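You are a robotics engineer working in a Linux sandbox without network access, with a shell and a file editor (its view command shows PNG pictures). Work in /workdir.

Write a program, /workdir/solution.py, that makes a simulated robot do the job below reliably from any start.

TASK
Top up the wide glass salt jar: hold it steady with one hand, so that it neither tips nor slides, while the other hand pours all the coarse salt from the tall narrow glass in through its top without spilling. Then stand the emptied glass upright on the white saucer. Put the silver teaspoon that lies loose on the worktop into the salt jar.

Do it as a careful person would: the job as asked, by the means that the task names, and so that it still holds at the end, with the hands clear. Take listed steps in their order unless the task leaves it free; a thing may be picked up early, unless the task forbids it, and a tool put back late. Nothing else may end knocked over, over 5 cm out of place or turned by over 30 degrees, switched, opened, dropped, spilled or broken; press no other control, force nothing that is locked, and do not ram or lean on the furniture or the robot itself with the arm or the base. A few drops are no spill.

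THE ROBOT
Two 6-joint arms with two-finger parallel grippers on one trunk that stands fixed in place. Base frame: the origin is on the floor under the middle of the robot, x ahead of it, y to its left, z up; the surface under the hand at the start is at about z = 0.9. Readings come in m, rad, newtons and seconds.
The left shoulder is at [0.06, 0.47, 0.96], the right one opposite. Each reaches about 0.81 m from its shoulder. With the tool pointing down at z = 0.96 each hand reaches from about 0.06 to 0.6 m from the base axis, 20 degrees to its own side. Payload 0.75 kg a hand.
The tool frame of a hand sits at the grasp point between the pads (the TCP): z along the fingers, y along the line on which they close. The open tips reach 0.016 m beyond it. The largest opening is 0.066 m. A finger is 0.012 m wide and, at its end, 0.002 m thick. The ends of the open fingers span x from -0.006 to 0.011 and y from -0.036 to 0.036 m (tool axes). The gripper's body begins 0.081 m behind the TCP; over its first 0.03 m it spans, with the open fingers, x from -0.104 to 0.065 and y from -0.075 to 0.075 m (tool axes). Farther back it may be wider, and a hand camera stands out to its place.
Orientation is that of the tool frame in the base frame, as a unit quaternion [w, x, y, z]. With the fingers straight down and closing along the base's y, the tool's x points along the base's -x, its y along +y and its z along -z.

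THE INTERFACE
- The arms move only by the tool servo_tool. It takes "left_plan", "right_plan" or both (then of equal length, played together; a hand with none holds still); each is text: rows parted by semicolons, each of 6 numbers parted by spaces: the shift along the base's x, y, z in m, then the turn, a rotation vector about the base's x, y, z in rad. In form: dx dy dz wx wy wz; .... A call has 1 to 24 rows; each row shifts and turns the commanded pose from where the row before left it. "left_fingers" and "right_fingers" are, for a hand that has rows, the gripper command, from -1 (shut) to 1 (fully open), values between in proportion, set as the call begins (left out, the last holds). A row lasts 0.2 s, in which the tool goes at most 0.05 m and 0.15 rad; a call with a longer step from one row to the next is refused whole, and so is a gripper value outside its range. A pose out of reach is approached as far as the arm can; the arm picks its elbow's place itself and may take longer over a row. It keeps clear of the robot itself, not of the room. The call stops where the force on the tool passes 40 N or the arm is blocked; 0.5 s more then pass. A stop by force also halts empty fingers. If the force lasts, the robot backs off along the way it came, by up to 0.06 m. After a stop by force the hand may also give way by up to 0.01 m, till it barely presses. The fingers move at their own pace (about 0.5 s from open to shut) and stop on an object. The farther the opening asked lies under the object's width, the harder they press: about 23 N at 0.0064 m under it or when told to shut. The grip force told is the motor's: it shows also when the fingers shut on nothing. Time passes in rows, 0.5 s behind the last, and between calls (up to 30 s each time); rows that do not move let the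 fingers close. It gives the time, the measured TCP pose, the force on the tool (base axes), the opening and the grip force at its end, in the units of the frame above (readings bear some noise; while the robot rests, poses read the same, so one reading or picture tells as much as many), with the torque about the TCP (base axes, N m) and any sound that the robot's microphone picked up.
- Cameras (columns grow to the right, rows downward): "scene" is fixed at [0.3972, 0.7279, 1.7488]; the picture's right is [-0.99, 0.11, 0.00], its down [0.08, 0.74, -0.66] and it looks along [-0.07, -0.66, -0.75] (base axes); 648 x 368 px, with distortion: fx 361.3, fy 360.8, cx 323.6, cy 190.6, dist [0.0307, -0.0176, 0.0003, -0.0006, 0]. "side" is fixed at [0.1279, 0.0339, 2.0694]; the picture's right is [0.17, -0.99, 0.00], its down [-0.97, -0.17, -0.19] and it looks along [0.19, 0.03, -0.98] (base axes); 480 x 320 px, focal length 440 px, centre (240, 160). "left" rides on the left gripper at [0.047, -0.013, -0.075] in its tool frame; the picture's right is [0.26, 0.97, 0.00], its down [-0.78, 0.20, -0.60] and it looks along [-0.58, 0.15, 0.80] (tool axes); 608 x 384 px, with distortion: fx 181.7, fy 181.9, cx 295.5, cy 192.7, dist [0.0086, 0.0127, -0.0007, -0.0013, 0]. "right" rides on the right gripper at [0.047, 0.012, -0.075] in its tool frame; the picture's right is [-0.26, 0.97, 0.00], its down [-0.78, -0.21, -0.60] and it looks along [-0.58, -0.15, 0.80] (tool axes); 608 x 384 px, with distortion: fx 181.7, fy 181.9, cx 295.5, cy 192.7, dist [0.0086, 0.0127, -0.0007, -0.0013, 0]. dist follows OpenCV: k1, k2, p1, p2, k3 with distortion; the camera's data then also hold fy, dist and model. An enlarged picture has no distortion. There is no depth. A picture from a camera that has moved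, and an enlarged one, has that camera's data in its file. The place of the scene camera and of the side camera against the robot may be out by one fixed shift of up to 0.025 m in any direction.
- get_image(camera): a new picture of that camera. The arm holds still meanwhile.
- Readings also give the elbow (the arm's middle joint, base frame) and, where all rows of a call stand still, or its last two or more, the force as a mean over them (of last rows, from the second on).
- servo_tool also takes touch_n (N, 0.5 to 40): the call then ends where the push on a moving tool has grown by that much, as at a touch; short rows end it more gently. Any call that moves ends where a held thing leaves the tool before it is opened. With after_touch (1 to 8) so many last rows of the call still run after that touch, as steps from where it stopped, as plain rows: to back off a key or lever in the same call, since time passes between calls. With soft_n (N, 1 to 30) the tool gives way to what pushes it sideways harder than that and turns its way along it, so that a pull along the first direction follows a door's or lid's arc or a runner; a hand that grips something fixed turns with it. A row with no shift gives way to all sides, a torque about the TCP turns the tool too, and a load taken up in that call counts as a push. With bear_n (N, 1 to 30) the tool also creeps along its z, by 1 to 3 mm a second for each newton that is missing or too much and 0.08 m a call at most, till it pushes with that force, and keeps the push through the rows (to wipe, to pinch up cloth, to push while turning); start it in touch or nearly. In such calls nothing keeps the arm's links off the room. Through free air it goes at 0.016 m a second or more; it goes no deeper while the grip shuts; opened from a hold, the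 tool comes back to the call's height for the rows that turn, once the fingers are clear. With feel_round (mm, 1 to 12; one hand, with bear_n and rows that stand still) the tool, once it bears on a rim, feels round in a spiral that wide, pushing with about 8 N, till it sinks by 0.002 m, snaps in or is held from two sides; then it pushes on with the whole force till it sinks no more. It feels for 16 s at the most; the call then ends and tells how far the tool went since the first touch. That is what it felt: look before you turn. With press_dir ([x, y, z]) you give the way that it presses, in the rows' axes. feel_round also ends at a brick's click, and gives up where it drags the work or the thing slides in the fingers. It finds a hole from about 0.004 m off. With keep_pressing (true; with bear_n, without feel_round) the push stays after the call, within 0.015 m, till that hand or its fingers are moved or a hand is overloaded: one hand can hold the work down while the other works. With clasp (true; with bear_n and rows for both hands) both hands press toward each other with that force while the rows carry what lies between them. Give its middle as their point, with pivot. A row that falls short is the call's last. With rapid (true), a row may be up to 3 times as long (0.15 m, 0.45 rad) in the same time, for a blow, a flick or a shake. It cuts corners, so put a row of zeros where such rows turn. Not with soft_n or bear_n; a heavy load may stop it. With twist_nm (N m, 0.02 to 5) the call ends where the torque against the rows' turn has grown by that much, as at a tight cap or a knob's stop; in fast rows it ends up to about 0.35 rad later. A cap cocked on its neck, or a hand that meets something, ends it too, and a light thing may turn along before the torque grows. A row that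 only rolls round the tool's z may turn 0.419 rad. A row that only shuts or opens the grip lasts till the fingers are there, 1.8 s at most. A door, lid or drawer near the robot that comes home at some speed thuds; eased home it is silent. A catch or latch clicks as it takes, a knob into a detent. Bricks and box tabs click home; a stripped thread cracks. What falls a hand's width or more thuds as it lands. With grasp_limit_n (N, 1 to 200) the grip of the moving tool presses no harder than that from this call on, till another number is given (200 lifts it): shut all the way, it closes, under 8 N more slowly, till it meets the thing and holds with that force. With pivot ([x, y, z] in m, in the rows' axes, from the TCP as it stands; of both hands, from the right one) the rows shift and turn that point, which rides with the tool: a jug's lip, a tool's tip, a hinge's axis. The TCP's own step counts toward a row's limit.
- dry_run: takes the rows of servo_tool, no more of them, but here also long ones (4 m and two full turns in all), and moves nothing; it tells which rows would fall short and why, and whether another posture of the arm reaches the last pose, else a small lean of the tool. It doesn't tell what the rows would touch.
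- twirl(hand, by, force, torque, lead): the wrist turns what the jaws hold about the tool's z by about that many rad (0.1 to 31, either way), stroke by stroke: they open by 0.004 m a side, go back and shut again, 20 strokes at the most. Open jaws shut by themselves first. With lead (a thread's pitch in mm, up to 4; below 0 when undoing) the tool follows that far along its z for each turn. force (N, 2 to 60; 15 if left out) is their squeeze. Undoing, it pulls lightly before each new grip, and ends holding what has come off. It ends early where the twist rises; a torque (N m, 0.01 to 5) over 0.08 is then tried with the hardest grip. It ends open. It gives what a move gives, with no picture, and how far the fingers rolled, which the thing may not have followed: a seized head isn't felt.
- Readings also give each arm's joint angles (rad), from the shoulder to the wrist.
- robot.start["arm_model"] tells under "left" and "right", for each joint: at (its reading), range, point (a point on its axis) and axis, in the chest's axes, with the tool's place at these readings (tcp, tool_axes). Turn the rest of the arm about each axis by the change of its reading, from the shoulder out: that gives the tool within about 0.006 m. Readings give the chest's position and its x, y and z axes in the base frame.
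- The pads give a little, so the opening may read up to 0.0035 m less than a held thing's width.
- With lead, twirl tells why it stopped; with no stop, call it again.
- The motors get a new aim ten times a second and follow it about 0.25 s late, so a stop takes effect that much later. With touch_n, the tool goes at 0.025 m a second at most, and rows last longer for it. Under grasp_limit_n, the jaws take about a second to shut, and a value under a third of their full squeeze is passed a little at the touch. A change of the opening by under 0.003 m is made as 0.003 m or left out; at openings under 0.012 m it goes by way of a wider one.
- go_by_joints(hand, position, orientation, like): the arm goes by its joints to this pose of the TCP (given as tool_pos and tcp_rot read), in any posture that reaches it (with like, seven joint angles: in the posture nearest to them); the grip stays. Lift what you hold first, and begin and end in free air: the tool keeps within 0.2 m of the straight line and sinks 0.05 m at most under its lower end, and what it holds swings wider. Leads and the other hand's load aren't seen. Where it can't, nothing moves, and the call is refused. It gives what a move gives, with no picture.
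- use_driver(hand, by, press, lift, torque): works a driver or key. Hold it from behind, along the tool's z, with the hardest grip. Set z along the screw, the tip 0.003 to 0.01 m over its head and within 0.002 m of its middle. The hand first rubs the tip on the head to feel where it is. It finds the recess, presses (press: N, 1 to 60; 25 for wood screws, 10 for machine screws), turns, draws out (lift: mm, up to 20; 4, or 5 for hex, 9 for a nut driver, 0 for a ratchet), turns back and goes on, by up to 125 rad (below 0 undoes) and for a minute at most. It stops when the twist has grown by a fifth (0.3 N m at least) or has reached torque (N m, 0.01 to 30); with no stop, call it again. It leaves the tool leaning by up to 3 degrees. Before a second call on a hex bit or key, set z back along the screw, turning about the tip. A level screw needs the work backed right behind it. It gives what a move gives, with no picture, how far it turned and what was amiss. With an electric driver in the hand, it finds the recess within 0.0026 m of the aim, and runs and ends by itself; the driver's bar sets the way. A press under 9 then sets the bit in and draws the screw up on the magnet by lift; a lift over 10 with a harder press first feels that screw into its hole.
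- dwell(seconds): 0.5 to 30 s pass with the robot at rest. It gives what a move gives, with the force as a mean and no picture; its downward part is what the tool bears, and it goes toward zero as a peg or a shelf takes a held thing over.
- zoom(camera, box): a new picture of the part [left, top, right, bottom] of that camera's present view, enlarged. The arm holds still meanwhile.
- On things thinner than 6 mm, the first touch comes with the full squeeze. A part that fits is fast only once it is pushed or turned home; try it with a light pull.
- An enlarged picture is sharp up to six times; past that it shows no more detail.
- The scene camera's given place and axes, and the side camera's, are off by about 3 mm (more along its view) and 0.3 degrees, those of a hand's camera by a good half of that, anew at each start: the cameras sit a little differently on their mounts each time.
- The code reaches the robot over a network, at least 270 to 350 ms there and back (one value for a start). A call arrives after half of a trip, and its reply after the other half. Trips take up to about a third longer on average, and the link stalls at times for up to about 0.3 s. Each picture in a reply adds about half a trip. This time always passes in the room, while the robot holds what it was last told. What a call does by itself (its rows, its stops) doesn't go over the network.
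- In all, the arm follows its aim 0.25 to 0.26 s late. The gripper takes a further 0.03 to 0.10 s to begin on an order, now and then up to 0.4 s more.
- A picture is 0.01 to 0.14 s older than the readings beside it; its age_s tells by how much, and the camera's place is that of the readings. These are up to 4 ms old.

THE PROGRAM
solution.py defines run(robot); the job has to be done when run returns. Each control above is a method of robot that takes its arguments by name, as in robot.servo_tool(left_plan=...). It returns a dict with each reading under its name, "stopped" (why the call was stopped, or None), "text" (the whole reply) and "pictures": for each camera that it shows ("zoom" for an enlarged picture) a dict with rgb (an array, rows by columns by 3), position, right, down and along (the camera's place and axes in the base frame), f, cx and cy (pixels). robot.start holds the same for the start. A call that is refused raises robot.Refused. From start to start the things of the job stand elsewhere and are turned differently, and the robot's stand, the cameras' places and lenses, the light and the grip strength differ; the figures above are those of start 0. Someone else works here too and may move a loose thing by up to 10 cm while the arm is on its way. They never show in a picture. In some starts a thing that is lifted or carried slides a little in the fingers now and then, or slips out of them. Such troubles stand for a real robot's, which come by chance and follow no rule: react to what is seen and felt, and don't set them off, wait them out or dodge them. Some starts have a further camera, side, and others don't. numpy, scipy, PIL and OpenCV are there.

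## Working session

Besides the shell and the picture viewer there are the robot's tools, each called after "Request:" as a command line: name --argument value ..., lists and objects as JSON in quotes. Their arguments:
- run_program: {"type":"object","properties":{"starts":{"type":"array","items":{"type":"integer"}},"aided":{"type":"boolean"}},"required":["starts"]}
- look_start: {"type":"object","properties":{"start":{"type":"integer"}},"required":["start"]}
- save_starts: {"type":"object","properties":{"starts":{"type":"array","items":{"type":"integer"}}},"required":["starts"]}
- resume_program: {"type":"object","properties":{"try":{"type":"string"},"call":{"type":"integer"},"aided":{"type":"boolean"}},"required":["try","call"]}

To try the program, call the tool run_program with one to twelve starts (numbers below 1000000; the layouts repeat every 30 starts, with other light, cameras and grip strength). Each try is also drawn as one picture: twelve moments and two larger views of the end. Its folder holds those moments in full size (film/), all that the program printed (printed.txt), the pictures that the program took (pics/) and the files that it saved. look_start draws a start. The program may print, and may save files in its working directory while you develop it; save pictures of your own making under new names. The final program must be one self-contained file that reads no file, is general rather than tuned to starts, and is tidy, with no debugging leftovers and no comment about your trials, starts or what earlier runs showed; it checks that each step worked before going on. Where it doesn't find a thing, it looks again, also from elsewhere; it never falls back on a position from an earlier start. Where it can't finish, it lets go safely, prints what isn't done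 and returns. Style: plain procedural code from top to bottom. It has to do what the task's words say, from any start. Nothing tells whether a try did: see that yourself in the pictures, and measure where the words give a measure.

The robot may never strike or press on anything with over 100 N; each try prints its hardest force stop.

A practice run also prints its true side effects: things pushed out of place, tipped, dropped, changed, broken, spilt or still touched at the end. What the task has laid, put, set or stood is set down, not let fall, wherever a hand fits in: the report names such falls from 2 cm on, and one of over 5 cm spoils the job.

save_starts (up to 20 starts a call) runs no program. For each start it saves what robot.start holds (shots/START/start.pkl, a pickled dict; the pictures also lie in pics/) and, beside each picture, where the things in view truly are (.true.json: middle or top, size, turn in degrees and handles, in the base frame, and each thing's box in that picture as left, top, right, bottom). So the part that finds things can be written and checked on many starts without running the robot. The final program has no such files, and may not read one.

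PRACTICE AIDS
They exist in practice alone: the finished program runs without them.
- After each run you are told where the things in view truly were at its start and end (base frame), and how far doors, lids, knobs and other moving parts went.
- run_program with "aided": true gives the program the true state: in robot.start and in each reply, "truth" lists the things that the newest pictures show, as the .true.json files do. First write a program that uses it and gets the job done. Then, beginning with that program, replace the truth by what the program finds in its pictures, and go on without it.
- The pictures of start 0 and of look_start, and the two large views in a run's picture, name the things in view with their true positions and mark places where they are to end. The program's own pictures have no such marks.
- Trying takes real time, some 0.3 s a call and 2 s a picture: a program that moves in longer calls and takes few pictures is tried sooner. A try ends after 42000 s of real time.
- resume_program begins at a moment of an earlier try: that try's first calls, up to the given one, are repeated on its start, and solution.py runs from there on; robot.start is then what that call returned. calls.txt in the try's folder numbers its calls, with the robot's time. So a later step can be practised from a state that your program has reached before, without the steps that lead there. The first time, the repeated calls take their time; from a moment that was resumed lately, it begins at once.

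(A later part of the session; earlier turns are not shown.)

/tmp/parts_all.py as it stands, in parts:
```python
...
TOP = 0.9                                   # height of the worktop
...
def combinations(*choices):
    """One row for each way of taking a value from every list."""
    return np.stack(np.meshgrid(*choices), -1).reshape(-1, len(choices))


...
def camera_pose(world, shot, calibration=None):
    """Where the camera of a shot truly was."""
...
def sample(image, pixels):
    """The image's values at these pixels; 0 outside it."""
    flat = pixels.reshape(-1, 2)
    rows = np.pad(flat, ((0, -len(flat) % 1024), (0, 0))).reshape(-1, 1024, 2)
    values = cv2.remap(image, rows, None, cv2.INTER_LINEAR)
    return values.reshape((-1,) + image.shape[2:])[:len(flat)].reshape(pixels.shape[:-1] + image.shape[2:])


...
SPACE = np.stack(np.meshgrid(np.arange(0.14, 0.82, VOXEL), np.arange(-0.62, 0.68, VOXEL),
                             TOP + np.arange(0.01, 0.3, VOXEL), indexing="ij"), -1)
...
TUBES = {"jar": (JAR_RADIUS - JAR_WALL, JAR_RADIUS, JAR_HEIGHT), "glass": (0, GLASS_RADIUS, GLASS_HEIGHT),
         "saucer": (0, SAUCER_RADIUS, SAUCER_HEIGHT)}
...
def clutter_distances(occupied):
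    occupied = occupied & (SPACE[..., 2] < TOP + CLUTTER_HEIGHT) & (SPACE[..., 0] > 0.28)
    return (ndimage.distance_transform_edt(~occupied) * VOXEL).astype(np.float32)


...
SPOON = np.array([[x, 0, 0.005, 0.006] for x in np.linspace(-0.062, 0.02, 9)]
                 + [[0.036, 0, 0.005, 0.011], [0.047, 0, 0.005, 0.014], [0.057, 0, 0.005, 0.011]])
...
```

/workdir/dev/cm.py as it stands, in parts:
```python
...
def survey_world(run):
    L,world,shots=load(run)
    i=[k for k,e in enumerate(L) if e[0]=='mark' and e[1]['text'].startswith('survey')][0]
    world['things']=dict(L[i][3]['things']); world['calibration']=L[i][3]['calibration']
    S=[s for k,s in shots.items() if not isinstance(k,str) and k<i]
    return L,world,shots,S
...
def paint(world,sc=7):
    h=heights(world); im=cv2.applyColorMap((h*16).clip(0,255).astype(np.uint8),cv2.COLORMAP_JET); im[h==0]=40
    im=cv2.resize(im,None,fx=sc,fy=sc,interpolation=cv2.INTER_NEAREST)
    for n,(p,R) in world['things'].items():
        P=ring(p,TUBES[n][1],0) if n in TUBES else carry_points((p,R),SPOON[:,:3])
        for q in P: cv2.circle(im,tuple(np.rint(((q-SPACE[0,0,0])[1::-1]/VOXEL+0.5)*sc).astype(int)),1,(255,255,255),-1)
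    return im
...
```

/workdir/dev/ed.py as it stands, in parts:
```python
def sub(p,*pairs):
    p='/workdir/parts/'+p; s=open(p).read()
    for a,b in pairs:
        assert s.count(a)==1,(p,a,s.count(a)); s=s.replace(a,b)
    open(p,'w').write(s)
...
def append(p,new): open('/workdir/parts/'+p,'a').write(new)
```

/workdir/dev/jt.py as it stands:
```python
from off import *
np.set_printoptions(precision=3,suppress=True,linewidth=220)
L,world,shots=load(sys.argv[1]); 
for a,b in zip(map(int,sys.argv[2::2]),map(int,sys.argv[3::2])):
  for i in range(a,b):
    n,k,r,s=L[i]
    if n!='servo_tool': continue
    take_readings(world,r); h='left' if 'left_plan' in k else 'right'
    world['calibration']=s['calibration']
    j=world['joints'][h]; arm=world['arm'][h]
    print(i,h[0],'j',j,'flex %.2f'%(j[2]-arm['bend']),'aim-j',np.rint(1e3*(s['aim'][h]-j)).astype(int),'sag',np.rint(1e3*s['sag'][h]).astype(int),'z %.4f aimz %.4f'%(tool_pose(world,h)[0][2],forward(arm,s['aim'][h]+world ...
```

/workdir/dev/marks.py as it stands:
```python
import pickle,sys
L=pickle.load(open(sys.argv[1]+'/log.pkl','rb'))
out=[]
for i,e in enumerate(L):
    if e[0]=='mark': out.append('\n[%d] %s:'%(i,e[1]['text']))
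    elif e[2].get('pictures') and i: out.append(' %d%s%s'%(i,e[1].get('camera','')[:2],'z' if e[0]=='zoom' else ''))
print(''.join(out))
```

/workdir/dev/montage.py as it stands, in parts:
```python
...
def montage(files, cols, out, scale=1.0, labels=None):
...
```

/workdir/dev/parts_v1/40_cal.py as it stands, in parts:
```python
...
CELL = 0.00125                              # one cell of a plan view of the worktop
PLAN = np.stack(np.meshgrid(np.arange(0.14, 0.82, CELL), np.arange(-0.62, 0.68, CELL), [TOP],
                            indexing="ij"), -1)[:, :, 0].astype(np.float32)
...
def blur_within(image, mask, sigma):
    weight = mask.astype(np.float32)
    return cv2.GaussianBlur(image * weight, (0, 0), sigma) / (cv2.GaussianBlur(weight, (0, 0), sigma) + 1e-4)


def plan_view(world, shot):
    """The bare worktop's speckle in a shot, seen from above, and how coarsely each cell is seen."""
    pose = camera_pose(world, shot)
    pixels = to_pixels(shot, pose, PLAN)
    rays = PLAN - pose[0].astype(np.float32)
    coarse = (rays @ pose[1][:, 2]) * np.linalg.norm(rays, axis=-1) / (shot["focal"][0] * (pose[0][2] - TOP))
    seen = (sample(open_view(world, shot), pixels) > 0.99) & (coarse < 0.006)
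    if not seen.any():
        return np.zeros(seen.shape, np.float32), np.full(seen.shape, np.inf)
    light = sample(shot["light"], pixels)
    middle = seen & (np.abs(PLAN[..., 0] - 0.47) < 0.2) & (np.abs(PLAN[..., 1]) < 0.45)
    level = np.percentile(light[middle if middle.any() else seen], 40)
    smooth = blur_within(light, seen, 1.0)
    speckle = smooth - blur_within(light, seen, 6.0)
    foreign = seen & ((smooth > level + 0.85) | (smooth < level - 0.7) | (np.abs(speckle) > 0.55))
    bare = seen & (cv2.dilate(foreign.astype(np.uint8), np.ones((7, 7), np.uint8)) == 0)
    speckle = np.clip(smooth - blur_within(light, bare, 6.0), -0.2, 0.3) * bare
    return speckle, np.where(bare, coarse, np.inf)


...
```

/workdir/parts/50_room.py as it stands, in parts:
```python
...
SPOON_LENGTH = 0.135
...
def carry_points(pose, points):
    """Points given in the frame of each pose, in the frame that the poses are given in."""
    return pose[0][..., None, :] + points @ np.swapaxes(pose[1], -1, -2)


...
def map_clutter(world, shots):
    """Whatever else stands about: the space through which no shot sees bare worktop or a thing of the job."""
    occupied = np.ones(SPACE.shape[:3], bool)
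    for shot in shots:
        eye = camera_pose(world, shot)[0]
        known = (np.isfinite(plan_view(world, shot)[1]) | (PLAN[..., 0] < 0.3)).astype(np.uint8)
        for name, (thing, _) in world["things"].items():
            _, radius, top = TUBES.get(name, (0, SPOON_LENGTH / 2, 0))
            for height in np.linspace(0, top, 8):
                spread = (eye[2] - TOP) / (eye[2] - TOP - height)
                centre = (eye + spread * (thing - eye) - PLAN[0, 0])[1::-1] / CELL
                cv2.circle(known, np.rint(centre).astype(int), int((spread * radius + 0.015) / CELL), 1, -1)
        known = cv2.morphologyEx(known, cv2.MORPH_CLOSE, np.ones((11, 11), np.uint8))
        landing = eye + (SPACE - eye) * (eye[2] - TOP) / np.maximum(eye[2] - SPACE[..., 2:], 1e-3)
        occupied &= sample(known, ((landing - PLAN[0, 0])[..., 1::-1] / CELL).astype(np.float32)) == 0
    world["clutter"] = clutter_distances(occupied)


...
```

View /workdir/v/m1.png

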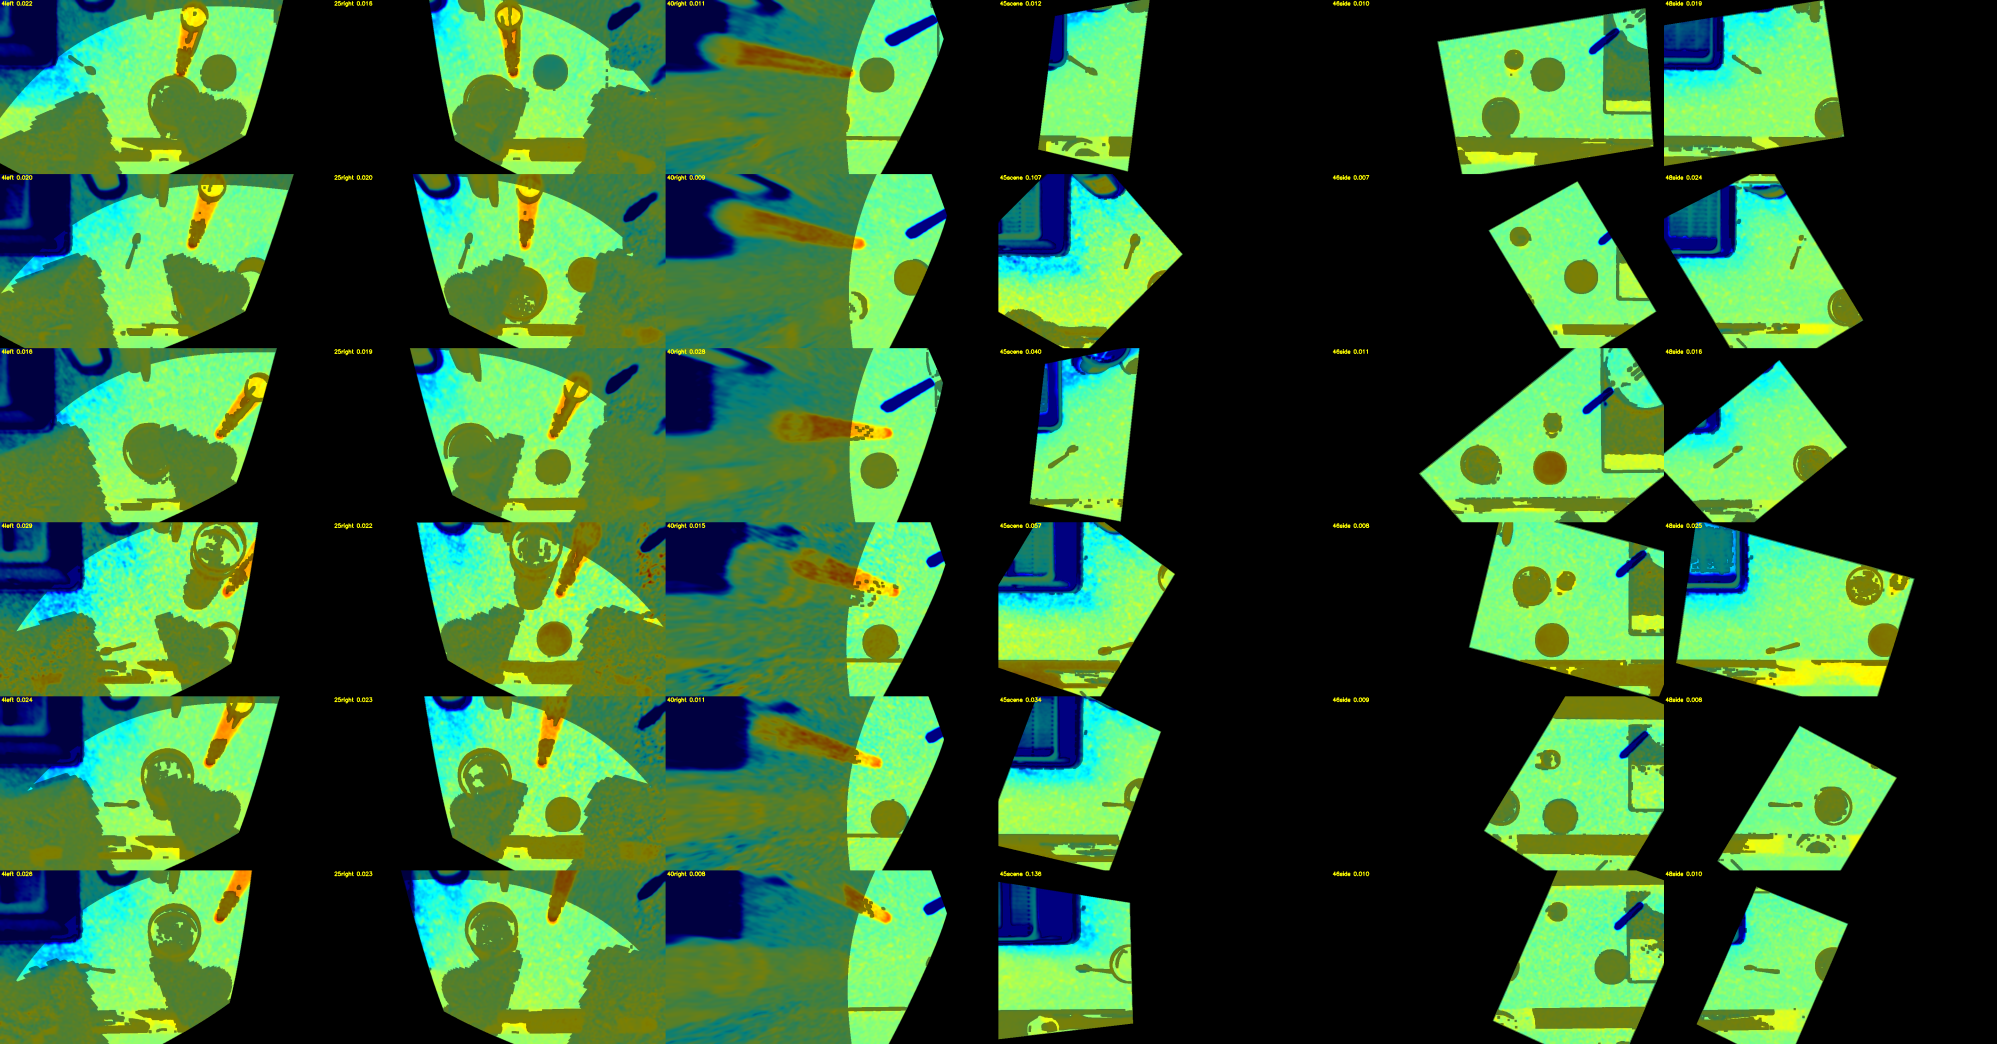

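```bash
cd /workdir/dev; cat ed.py; cp -r ../parts parts_v2; python3 - <<'E'
from ed import *
sub('40_cal.py','''    light = sample(shot["light"], pixels)
    middle = seen & (np.abs(PLAN[..., 0] - 0.47) < 0.2) & (np.abs(PLAN[..., 1]) < 0.45)
    level = np.percentile(light[middle if middle.any() else seen], 40)
    smooth = blur_within(light, seen, 1.0)
    speckle = smooth - blur_within(light, seen, 6.0)
    foreign = seen & ((smooth > level + 0.85) | (smooth < level - 0.7) | (np.abs(speckle) > 0.55))
''','''    light, tint = sample(shot["light"], pixels), blur_within(sample(shot["green"], pixels), seen, 2.5)
    middle = seen & (np.abs(PLAN[..., 0] - 0.47) < 0.2) & (np.abs(PLAN[..., 1]) < 0.45)
    level, grey = (np.percentile(image[middle if middle.any() else seen], 40) for image in (light, tint))
    smooth = blur_within(light, seen, 1.0)
    speckle = smooth - blur_within(light, seen, 6.0)
    foreign = seen & ((smooth > level + 0.85) | (smooth < level - 0.7) | (np.abs(speckle) > 0.55) | (tint < grey - 0.065))
''')
E
cat > cm4.py <<'E'
from cm import *
def map2(world, shots):
    occupied = np.ones(SPACE.shape[:3], bool)
    for shot in shots:
        eye = camera_pose(world, shot)[0]
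        bare = (np.isfinite(plan_view(world, shot)[1]) | (PLAN[..., 0] < 0.3)).astype(np.uint8)
        bare = cv2.morphologyEx(bare, cv2.MORPH_CLOSE, np.ones((11, 11), np.uint8))
        landing = eye + (SPACE - eye) * (eye[2] - TOP) / np.maximum(eye[2] - SPACE[..., 2:], 1e-3)
        occupied &= sample(bare, ((landing - PLAN[0, 0])[..., 1::-1] / CELL).astype(np.float32)) == 0
    for name, (place, _) in world["things"].items():
        apart = np.linalg.norm((SPACE - place)[..., :2], axis=-1)
        occupied &= (apart > TUBES[name][1] + 0.03) if name in TUBES else (apart > 0.085) | (SPACE[..., 2] > TOP + 0.035)
    world["clutter"] = clutter_distances(occupied)
ims=[];lab=[]
for run in sys.argv[1:]:
    L,world,shots,S=survey_world(run)
    for f,SS in ((map_clutter,S),(map2,S),(map2,[s for s in S if s['camera']!='side'])):
        f(world,SS); ims.append(np.ascontiguousarray(paint(world,5)[::-1,::-1])); lab.append(run)
montage(ims,3,'/workdir/v/m1.png',0.8,lab)
E
python3 cm4.py 023_start0 023_start5 023_start12 023_start19 023_start23 015_start2
```

```text
def sub(p,*pairs):
    p='/workdir/parts/'+p; s=open(p).read()
    for a,b in pairs:
        assert s.count(a)==1,(p,a,s.count(a)); s=s.replace(a,b)
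    open(p,'w').write(s)
def between(p,a,b,new):
    p='/workdir/parts/'+p; s=open(p).read(); i=s.index(a); j=s.index(b,i) if b else len(s); open(p,'w').write(s[:i]+new+s[j:])
def append(p,new): open('/workdir/parts/'+p,'a').write(new)Traceback (most recent call last):
  File "<stdin>", line 2, in <module>
  File "/workdir/dev/ed.py", line 3, in sub
    for a,b in pairs:
        ^^^
ValueError: too many values to unpack (expected 2)
```

View /workdir/v/m1.png

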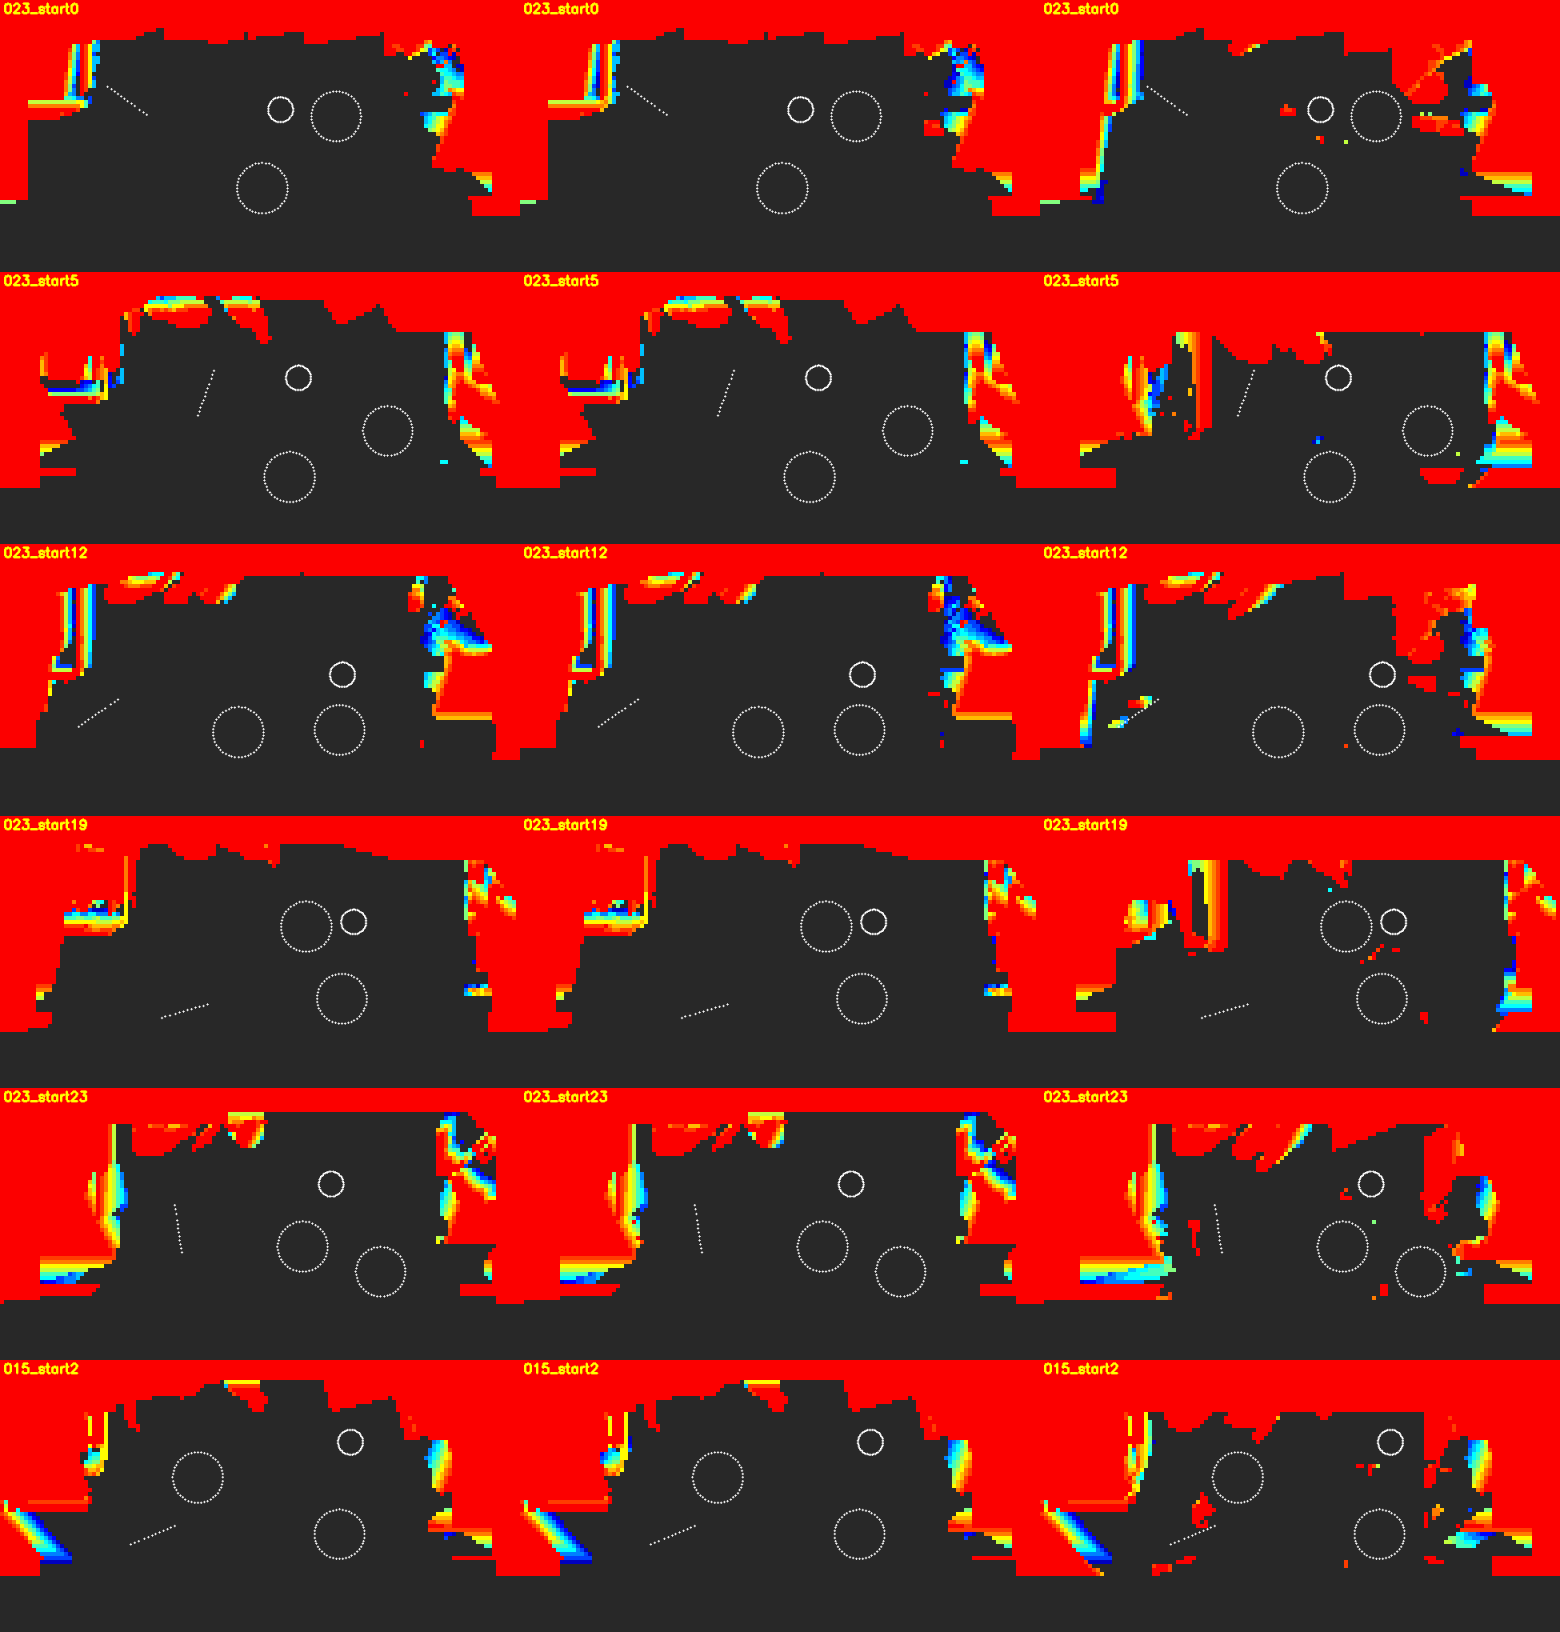

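```bash
cd /workdir/dev; python3 - <<'E'
from ed import *
sub('40_cal.py',('''    light = sample(shot["light"], pixels)
    middle = seen & (np.abs(PLAN[..., 0] - 0.47) < 0.2) & (np.abs(PLAN[..., 1]) < 0.45)
    level = np.percentile(light[middle if middle.any() else seen], 40)
    smooth = blur_within(light, seen, 1.0)
    speckle = smooth - blur_within(light, seen, 6.0)
    foreign = seen & ((smooth > level + 0.85) | (smooth < level - 0.7) | (np.abs(speckle) > 0.55))
    bare = seen & (cv2.dilate(foreign.astype(np.uint8), np.ones((7, 7), np.uint8)) == 0)
''','''    light, tint = sample(shot["light"], pixels), blur_within(sample(shot["green"], pixels), seen, 2.5)
    middle = seen & (np.abs(PLAN[..., 0] - 0.47) < 0.2) & (np.abs(PLAN[..., 1]) < 0.45)
    middle = middle if middle.any() else seen
    level, grey = np.percentile(light[middle], 40), np.percentile(tint[middle], 60)
    smooth = blur_within(light, seen, 1.0)
    speckle = smooth - blur_within(light, seen, 6.0)
    foreign = (smooth > level + 0.85) | (smooth < level - 0.7) | (np.abs(speckle) > 0.55) | (tint < grey - 0.07)
    bare = seen & (cv2.dilate((seen & foreign).astype(np.uint8), np.ones((7, 7), np.uint8)) == 0)
'''))
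sub('50_room.py',('''        for name, (thing, _) in world["things"].items():
            _, radius, top = TUBES.get(name, (0, SPOON_LENGTH / 2, 0))
            for height in np.linspace(0, top, 8):
                spread = (eye[2] - TOP) / (eye[2] - TOP - height)
                centre = (eye + spread * (thing - eye) - PLAN[0, 0])[1::-1] / CELL
                cv2.circle(known, np.rint(centre).astype(int), int((spread * radius + 0.015) / CELL), 1, -1)
''','''        for name, pose in world["things"].items():
            discs = SPOON if name == "spoon" else combinations([0], [0], np.linspace(0, TUBES[name][2], 8), TUBES[name][1:2])
            for middle, radius in zip(carry_points(pose, discs[:, :3]), discs[:, 3]):
                spread = (eye[2] - TOP) / (eye[2] - middle[2])
                centre = (eye + spread * (middle - eye) - PLAN[0, 0])[1::-1] / CELL
                cv2.circle(known, np.rint(centre).astype(int), int((spread * radius + 0.012) / CELL), 1, -1)
'''))
E
cat > cm4.py <<'E'
from cm import *
ims=[];lab=[]
for run in sys.argv[1:]:
    L,world,shots,S=survey_world(run)
    for SS in (S,[s for s in S if s['camera']!='side']):
        map_clutter(world,SS); ims.append(np.ascontiguousarray(paint(world,5)[::-1,::-1])); lab.append(run)
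montage(ims,4,'/workdir/v/m1.png',0.75,lab)
E
python3 cm4.py 023_start0 023_start5 023_start12 023_start19 023_start23 015_start2 020_start7 020_start10 020_start14 015_start4
```

```text
(no output)
```

View /workdir/v/m1.png

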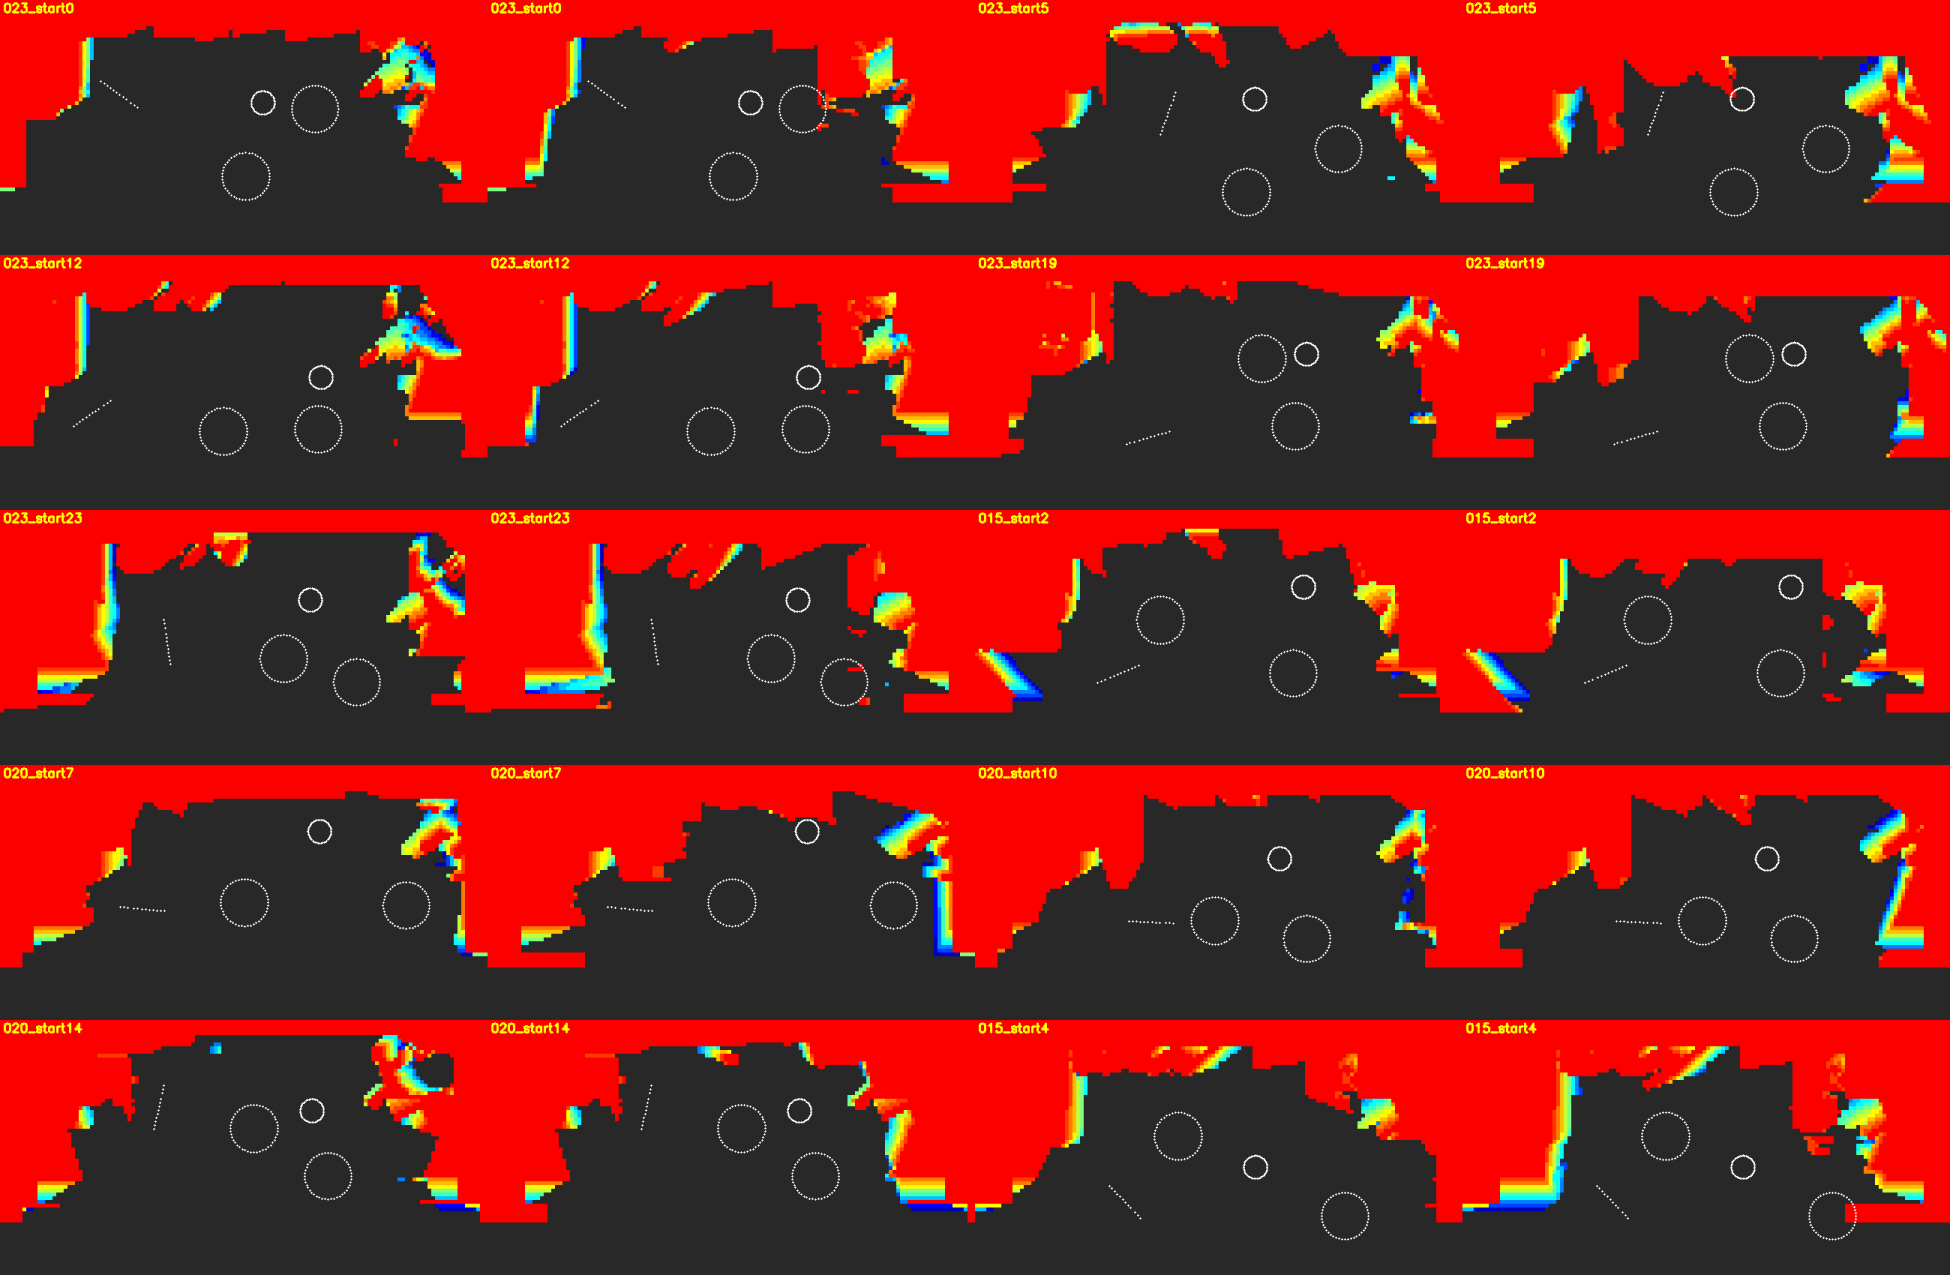

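```bash
cd /workdir/dev; python3 jt.py 023_start19 188 211 222 244 | cut -c1-200; python3 marks.py ../runs/023_start19 | grep -n "hold_jar\|plan_hold\|recover\|plan_grasp\|plan_pour"
```

```text
188 l j [-1.553 -0.674  2.189  0.068  1.154 -0.056] flex 1.99 aim-j [ 1 -2 -3 -4  1  2] sag [ 3  6 -8 -1  0  3] z 1.0728 aimz 1.0744 [1.1, -3.7, -0.4] [-0.07, -0.04, -0.01]
190 l j [-1.096  0.112  1.4    0.305  0.892  1.435] flex 1.20 aim-j [ 210  654 -700  150  -90 1177] sag [ 3  6 -8 -1  0  3] z 1.1285 aimz 1.0515 [-6.9, 12.8, -6.4] [0.32, 0.31, 0.2]
191 l j [-0.887  0.789  0.667  0.433  0.843  2.634] flex 0.47 aim-j [  1 -23  33  22 -41 -22] sag [ 3  6 -8 -1  0  3] z 1.0432 aimz 1.0515 [-16.6, 21.8, -5.3] [-0.03, 0.11, 0.0]
199 l j [-0.887  0.815  0.648  0.45   0.789  2.602] flex 0.45 aim-j [ -2 -22  33  25 -44 -22] sag [ -2 -32  18  19 -25 -25] z 1.0420 aimz 1.0509 [-6.7, 9.2, 0.6] [0.23, 0.29, 0.15]
200 l j [-0.888  0.815  0.66   0.457  0.782  2.608] flex 0.46 aim-j [ -2 -42  37  20 -40 -19] sag [ -2 -32  18  22 -25 -19] z 1.0380 aimz 1.0579 [13.0, -17.0, 6.0] [0.34, 0.27, 0.23]
204 l j [-0.88   0.885  0.588  0.447  0.77   2.62 ] flex 0.39 aim-j [  3 -18  22  19 -39 -24] sag [ -2 -32  18  22 -25 -19] z 1.0215 aimz 1.0317 [-16.8, 20.0, -2.5] [0.4, 0.24, 0.26]
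205 l j [-0.876  0.888  0.588  0.438  0.773  2.621] flex 0.39 aim-j [  1 -23  37  33 -36 -33] sag [ -2 -32  18  22 -25 -19] z 1.0184 aimz 1.0254 [3.9, -7.2, 4.8] [0.03, -0.01, -0.04]
206 l j [-0.878  0.888  0.606  0.454  0.773  2.609] flex 0.41 aim-j [ -4 -44  34  26 -38 -29] sag [ -2 -32  18  22 -25 -19] z 1.0111 aimz 1.0344 [15.8, -19.8, 6.1] [0.28, 0.37, 0.2]
207 l j [-0.88   0.888  0.571  0.44   0.782  2.625] flex 0.37 aim-j [ -2 -47  45  27 -49 -30] sag [ -2 -32  18  22 -25 -19] z 1.0249 aimz 1.0473 [4.6, -6.1, 1.2] [0.35, 0.28, 0.21]
208 l j [-0.88   0.89   0.553  0.433  0.798  2.634] flex 0.36 aim-j [ -2 -34  36  29 -41 -28] sag [ -2 -32  18  22 -25 -19] z 1.0289 aimz 1.0448 [-15.7, 20.6, -6.4] [-0.22, -0.3, -0.12]
209 l j [-0.881  0.89   0.55   0.442  0.798  2.628] flex 0.35 aim-j [ -1 -34  39  20 -41 -22] sag [ -2 -32  18  22 -25 -19] z 1.0308 aimz 1.0448 [9.5, -11.5, 7.0] [0.34, 0.36, 0.17]
222 l j [-0.892  0.759  0.726  0.456  0.806  2.608] flex 0.53 aim-j [ -5 -59  30  22 -29 -26] sag [ -2 -32  18  19 -25 -23] z 1.0443 aimz 1.0771 [18.2, -22.4, 3.3] [0.04, 0.12, 0.0]
224 l j [-0.892  0.759  0.656  0.442  0.834  2.621] flex 0.46 aim-j [ -3 -44  43  22 -46 -27] sag [ -2 -32  18  19 -25 -23] z 1.0710 aimz 1.0904 [-0.3, 1.4, -1.5] [0.25, 0.21, 0.12]
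232 l j [-0.887  0.819  0.661  0.445  0.787  2.613] flex 0.46 aim-j [  1 -24  32  28 -46 -30] sag [ -2 -32  18  19 -25 -23] z 1.0333 aimz 1.0440 [-19.3, 23.2, -5.6] [0.07, 0.07, 0.06]
233 l j [-0.885  0.819  0.654  0.443  0.784  2.616] flex 0.46 aim-j [ -1 -44  31  36 -38 -37] sag [ -2 -32  18  19 -25 -25] z 1.0368 aimz 1.0611 [-5.7, 5.5, -3.9] [0.29, 0.12, 0.22]
237 l j [-0.881  0.885  0.588  0.459  0.771  2.602] flex 0.39 aim-j [  2 -19  23  26 -39 -29] sag [ -2 -32  18  19 -25 -25] z 1.0220 aimz 1.0324 [-18.7, 22.7, -2.3] [0.32, 0.3, 0.23]
238 l j [-0.881  0.888  0.581  0.449  0.775  2.606] flex 0.38 aim-j [  3 -30  47  19 -43 -20] sag [ -2 -32  18  19 -25 -25] z 1.0219 aimz 1.0300 [-1.1, 0.1, 2.5] [0.08, -0.03, 0.04]
239 l j [-0.878  0.888  0.609  0.438  0.768  2.62 ] flex 0.41 aim-j [  1 -45  42  33 -40 -30] sag [ -2 -32  18  19 -25 -25] z 1.0096 aimz 1.0303 [-7.3, 8.8, -4.8] [-0.27, -0.34, -0.16]
240 l j [-0.88   0.888  0.576  0.452  0.787  2.613] flex 0.38 aim-j [ -4 -49  42  30 -40 -33] sag [ -2 -32  18  19 -25 -25] z 1.0226 aimz 1.0463 [15.9, -19.8, 5.1] [0.28, 0.41, 0.2]
241 l j [-0.88   0.89   0.567  0.45   0.794  2.615] flex 0.37 aim-j [ -2 -34  27  27 -32 -27] sag [ -2 -32  18  25 -25 -25] z 1.0241 aimz 1.0426 [-14.1, 19.7, -6.4] [-0.28, -0.23, -0.15]
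242 l j [-0.885  0.89   0.553  0.452  0.803  2.611] flex 0.36 aim-j [  3 -34  41  25 -41 -23] sag [ -2 -32  18  25 -25 -25] z 1.0292 aimz 1.0426 [-13.9, 16.7, -4.8] [-0.24, -0.31, -0.16]
23:[58] plan_grasp -> 17.9 h15 pitch 12:
36:[83] plan_hold -> 10.4:
47:[107] hold_jar -> True:
48:[108] plan_pour -> [105.   1.   0.  26.]: 111ri
63:[161] recover -> None:
64:[162] plan_grasp -> 15.4 h60 pitch 24:
77:[187] plan_hold -> 8.3:
86:[211] hold_jar -> False:
89:[220] recover -> None:
90:[221] plan_hold -> 8.8:
99:[244] hold_jar -> False:
127:[320] recover -> None:
128:[321] plan_grasp -> 17.9 h7 pitch 12:
141:[346] plan_hold -> 10.7:
152:[372] hold_jar -> True:
153:[373] plan_pour -> [105.   1.   0.  26.]: 375ri
167:[411] plan_pour -> [105.   1.   0.  26.]: 413ri
169:[415] plan_pour -> [105.   1.   0.  26.]: 417ri
171:[419] plan_pour -> [105.   1.   0.  26.]: 421ri
173:[423] plan_pour -> [105.   1.   0.  26.]: 426ri
175:[428] plan_pour -> [105.   1.   0.  26.]: 430ri
177:[432] plan_pour -> [105.   1.   0.  26.]: 434ri
180:[437] plan_pour -> [105.   1.   0.  26.]: 439ri
```

Request:
save_starts --starts '[900001,812345,777777,654321,543210,432109,321098,210987,109876,98765,87654,76543,65432,54321,43210,32109,21098,10987,9876,8765]'

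```text
shots/900001: start.pkl, pics/000_scene.true.json, pics/000_right.true.json, pics/000_left.true.json, pics/000_side.true.json
shots/812345: start.pkl, pics/000_scene.true.json, pics/000_right.true.json, pics/000_left.true.json, pics/000_side.true.json
shots/777777: start.pkl, pics/000_scene.true.json, pics/000_right.true.json, pics/000_left.true.json, pics/000_side.true.json
shots/654321: start.pkl, pics/000_scene.true.json, pics/000_right.true.json, pics/000_left.true.json, pics/000_side.true.json
shots/543210: start.pkl, pics/000_scene.true.json, pics/000_right.true.json, pics/000_left.true.json, pics/000_side.true.json
shots/432109: start.pkl, pics/000_scene.true.json, pics/000_right.true.json, pics/000_left.true.json, pics/000_side.true.json
shots/321098: start.pkl, pics/000_scene.true.json, pics/000_right.true.json, pics/000_left.true.json, pics/000_side.true.json
shots/210987: start.pkl, pics/000_scene.true.json, pics/000_right.true.json, pics/000_left.true.json, pics/000_side.true.json
shots/109876: start.pkl, pics/000_scene.true.json, pics/000_right.true.json, pics/000_left.true.json, pics/000_side.true.json
shots/98765: start.pkl, pics/000_scene.true.json, pics/000_right.true.json, pics/000_left.true.json, pics/000_side.true.json
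shots/87654: start.pkl, pics/000_scene.true.json, pics/000_right.true.json, pics/000_left.true.json, pics/000_side.true.json
shots/76543: start.pkl, pics/000_scene.true.json, pics/000_right.true.json, pics/000_left.true.json, pics/000_side.true.json
shots/65432: start.pkl, pics/000_scene.true.json, pics/000_right.true.json, pics/000_left.true.json, pics/000_side.true.json
shots/54321: start.pkl, pics/000_scene.true.json, pics/000_right.true.json, pics/000_left.true.json, pics/000_side.true.json
shots/43210: start.pkl, pics/000_scene.true.json, pics/000_right.true.json, pics/000_left.true.json, pics/000_side.true.json
shots/32109: start.pkl, pics/000_scene.true.json, pics/000_right.true.json, pics/000_left.true.json, pics/000_side.true.json
shots/21098: start.pkl, pics/000_scene.true.json, pics/000_right.true.json, pics/000_left.true.json, pics/000_side.true.json
shots/10987: start.pkl, pics/000_scene.true.json, pics/000_right.true.json, pics/000_left.true.json, pics/000_side.true.json
shots/9876: start.pkl, pics/000_scene.true.json, pics/000_right.true.json, pics/000_left.true.json, pics/000_side.true.json
shots/8765: start.pkl, pics/000_scene.true.json, pics/000_right.true.json, pics/000_left.true.json, pics/000_side.true.json
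```

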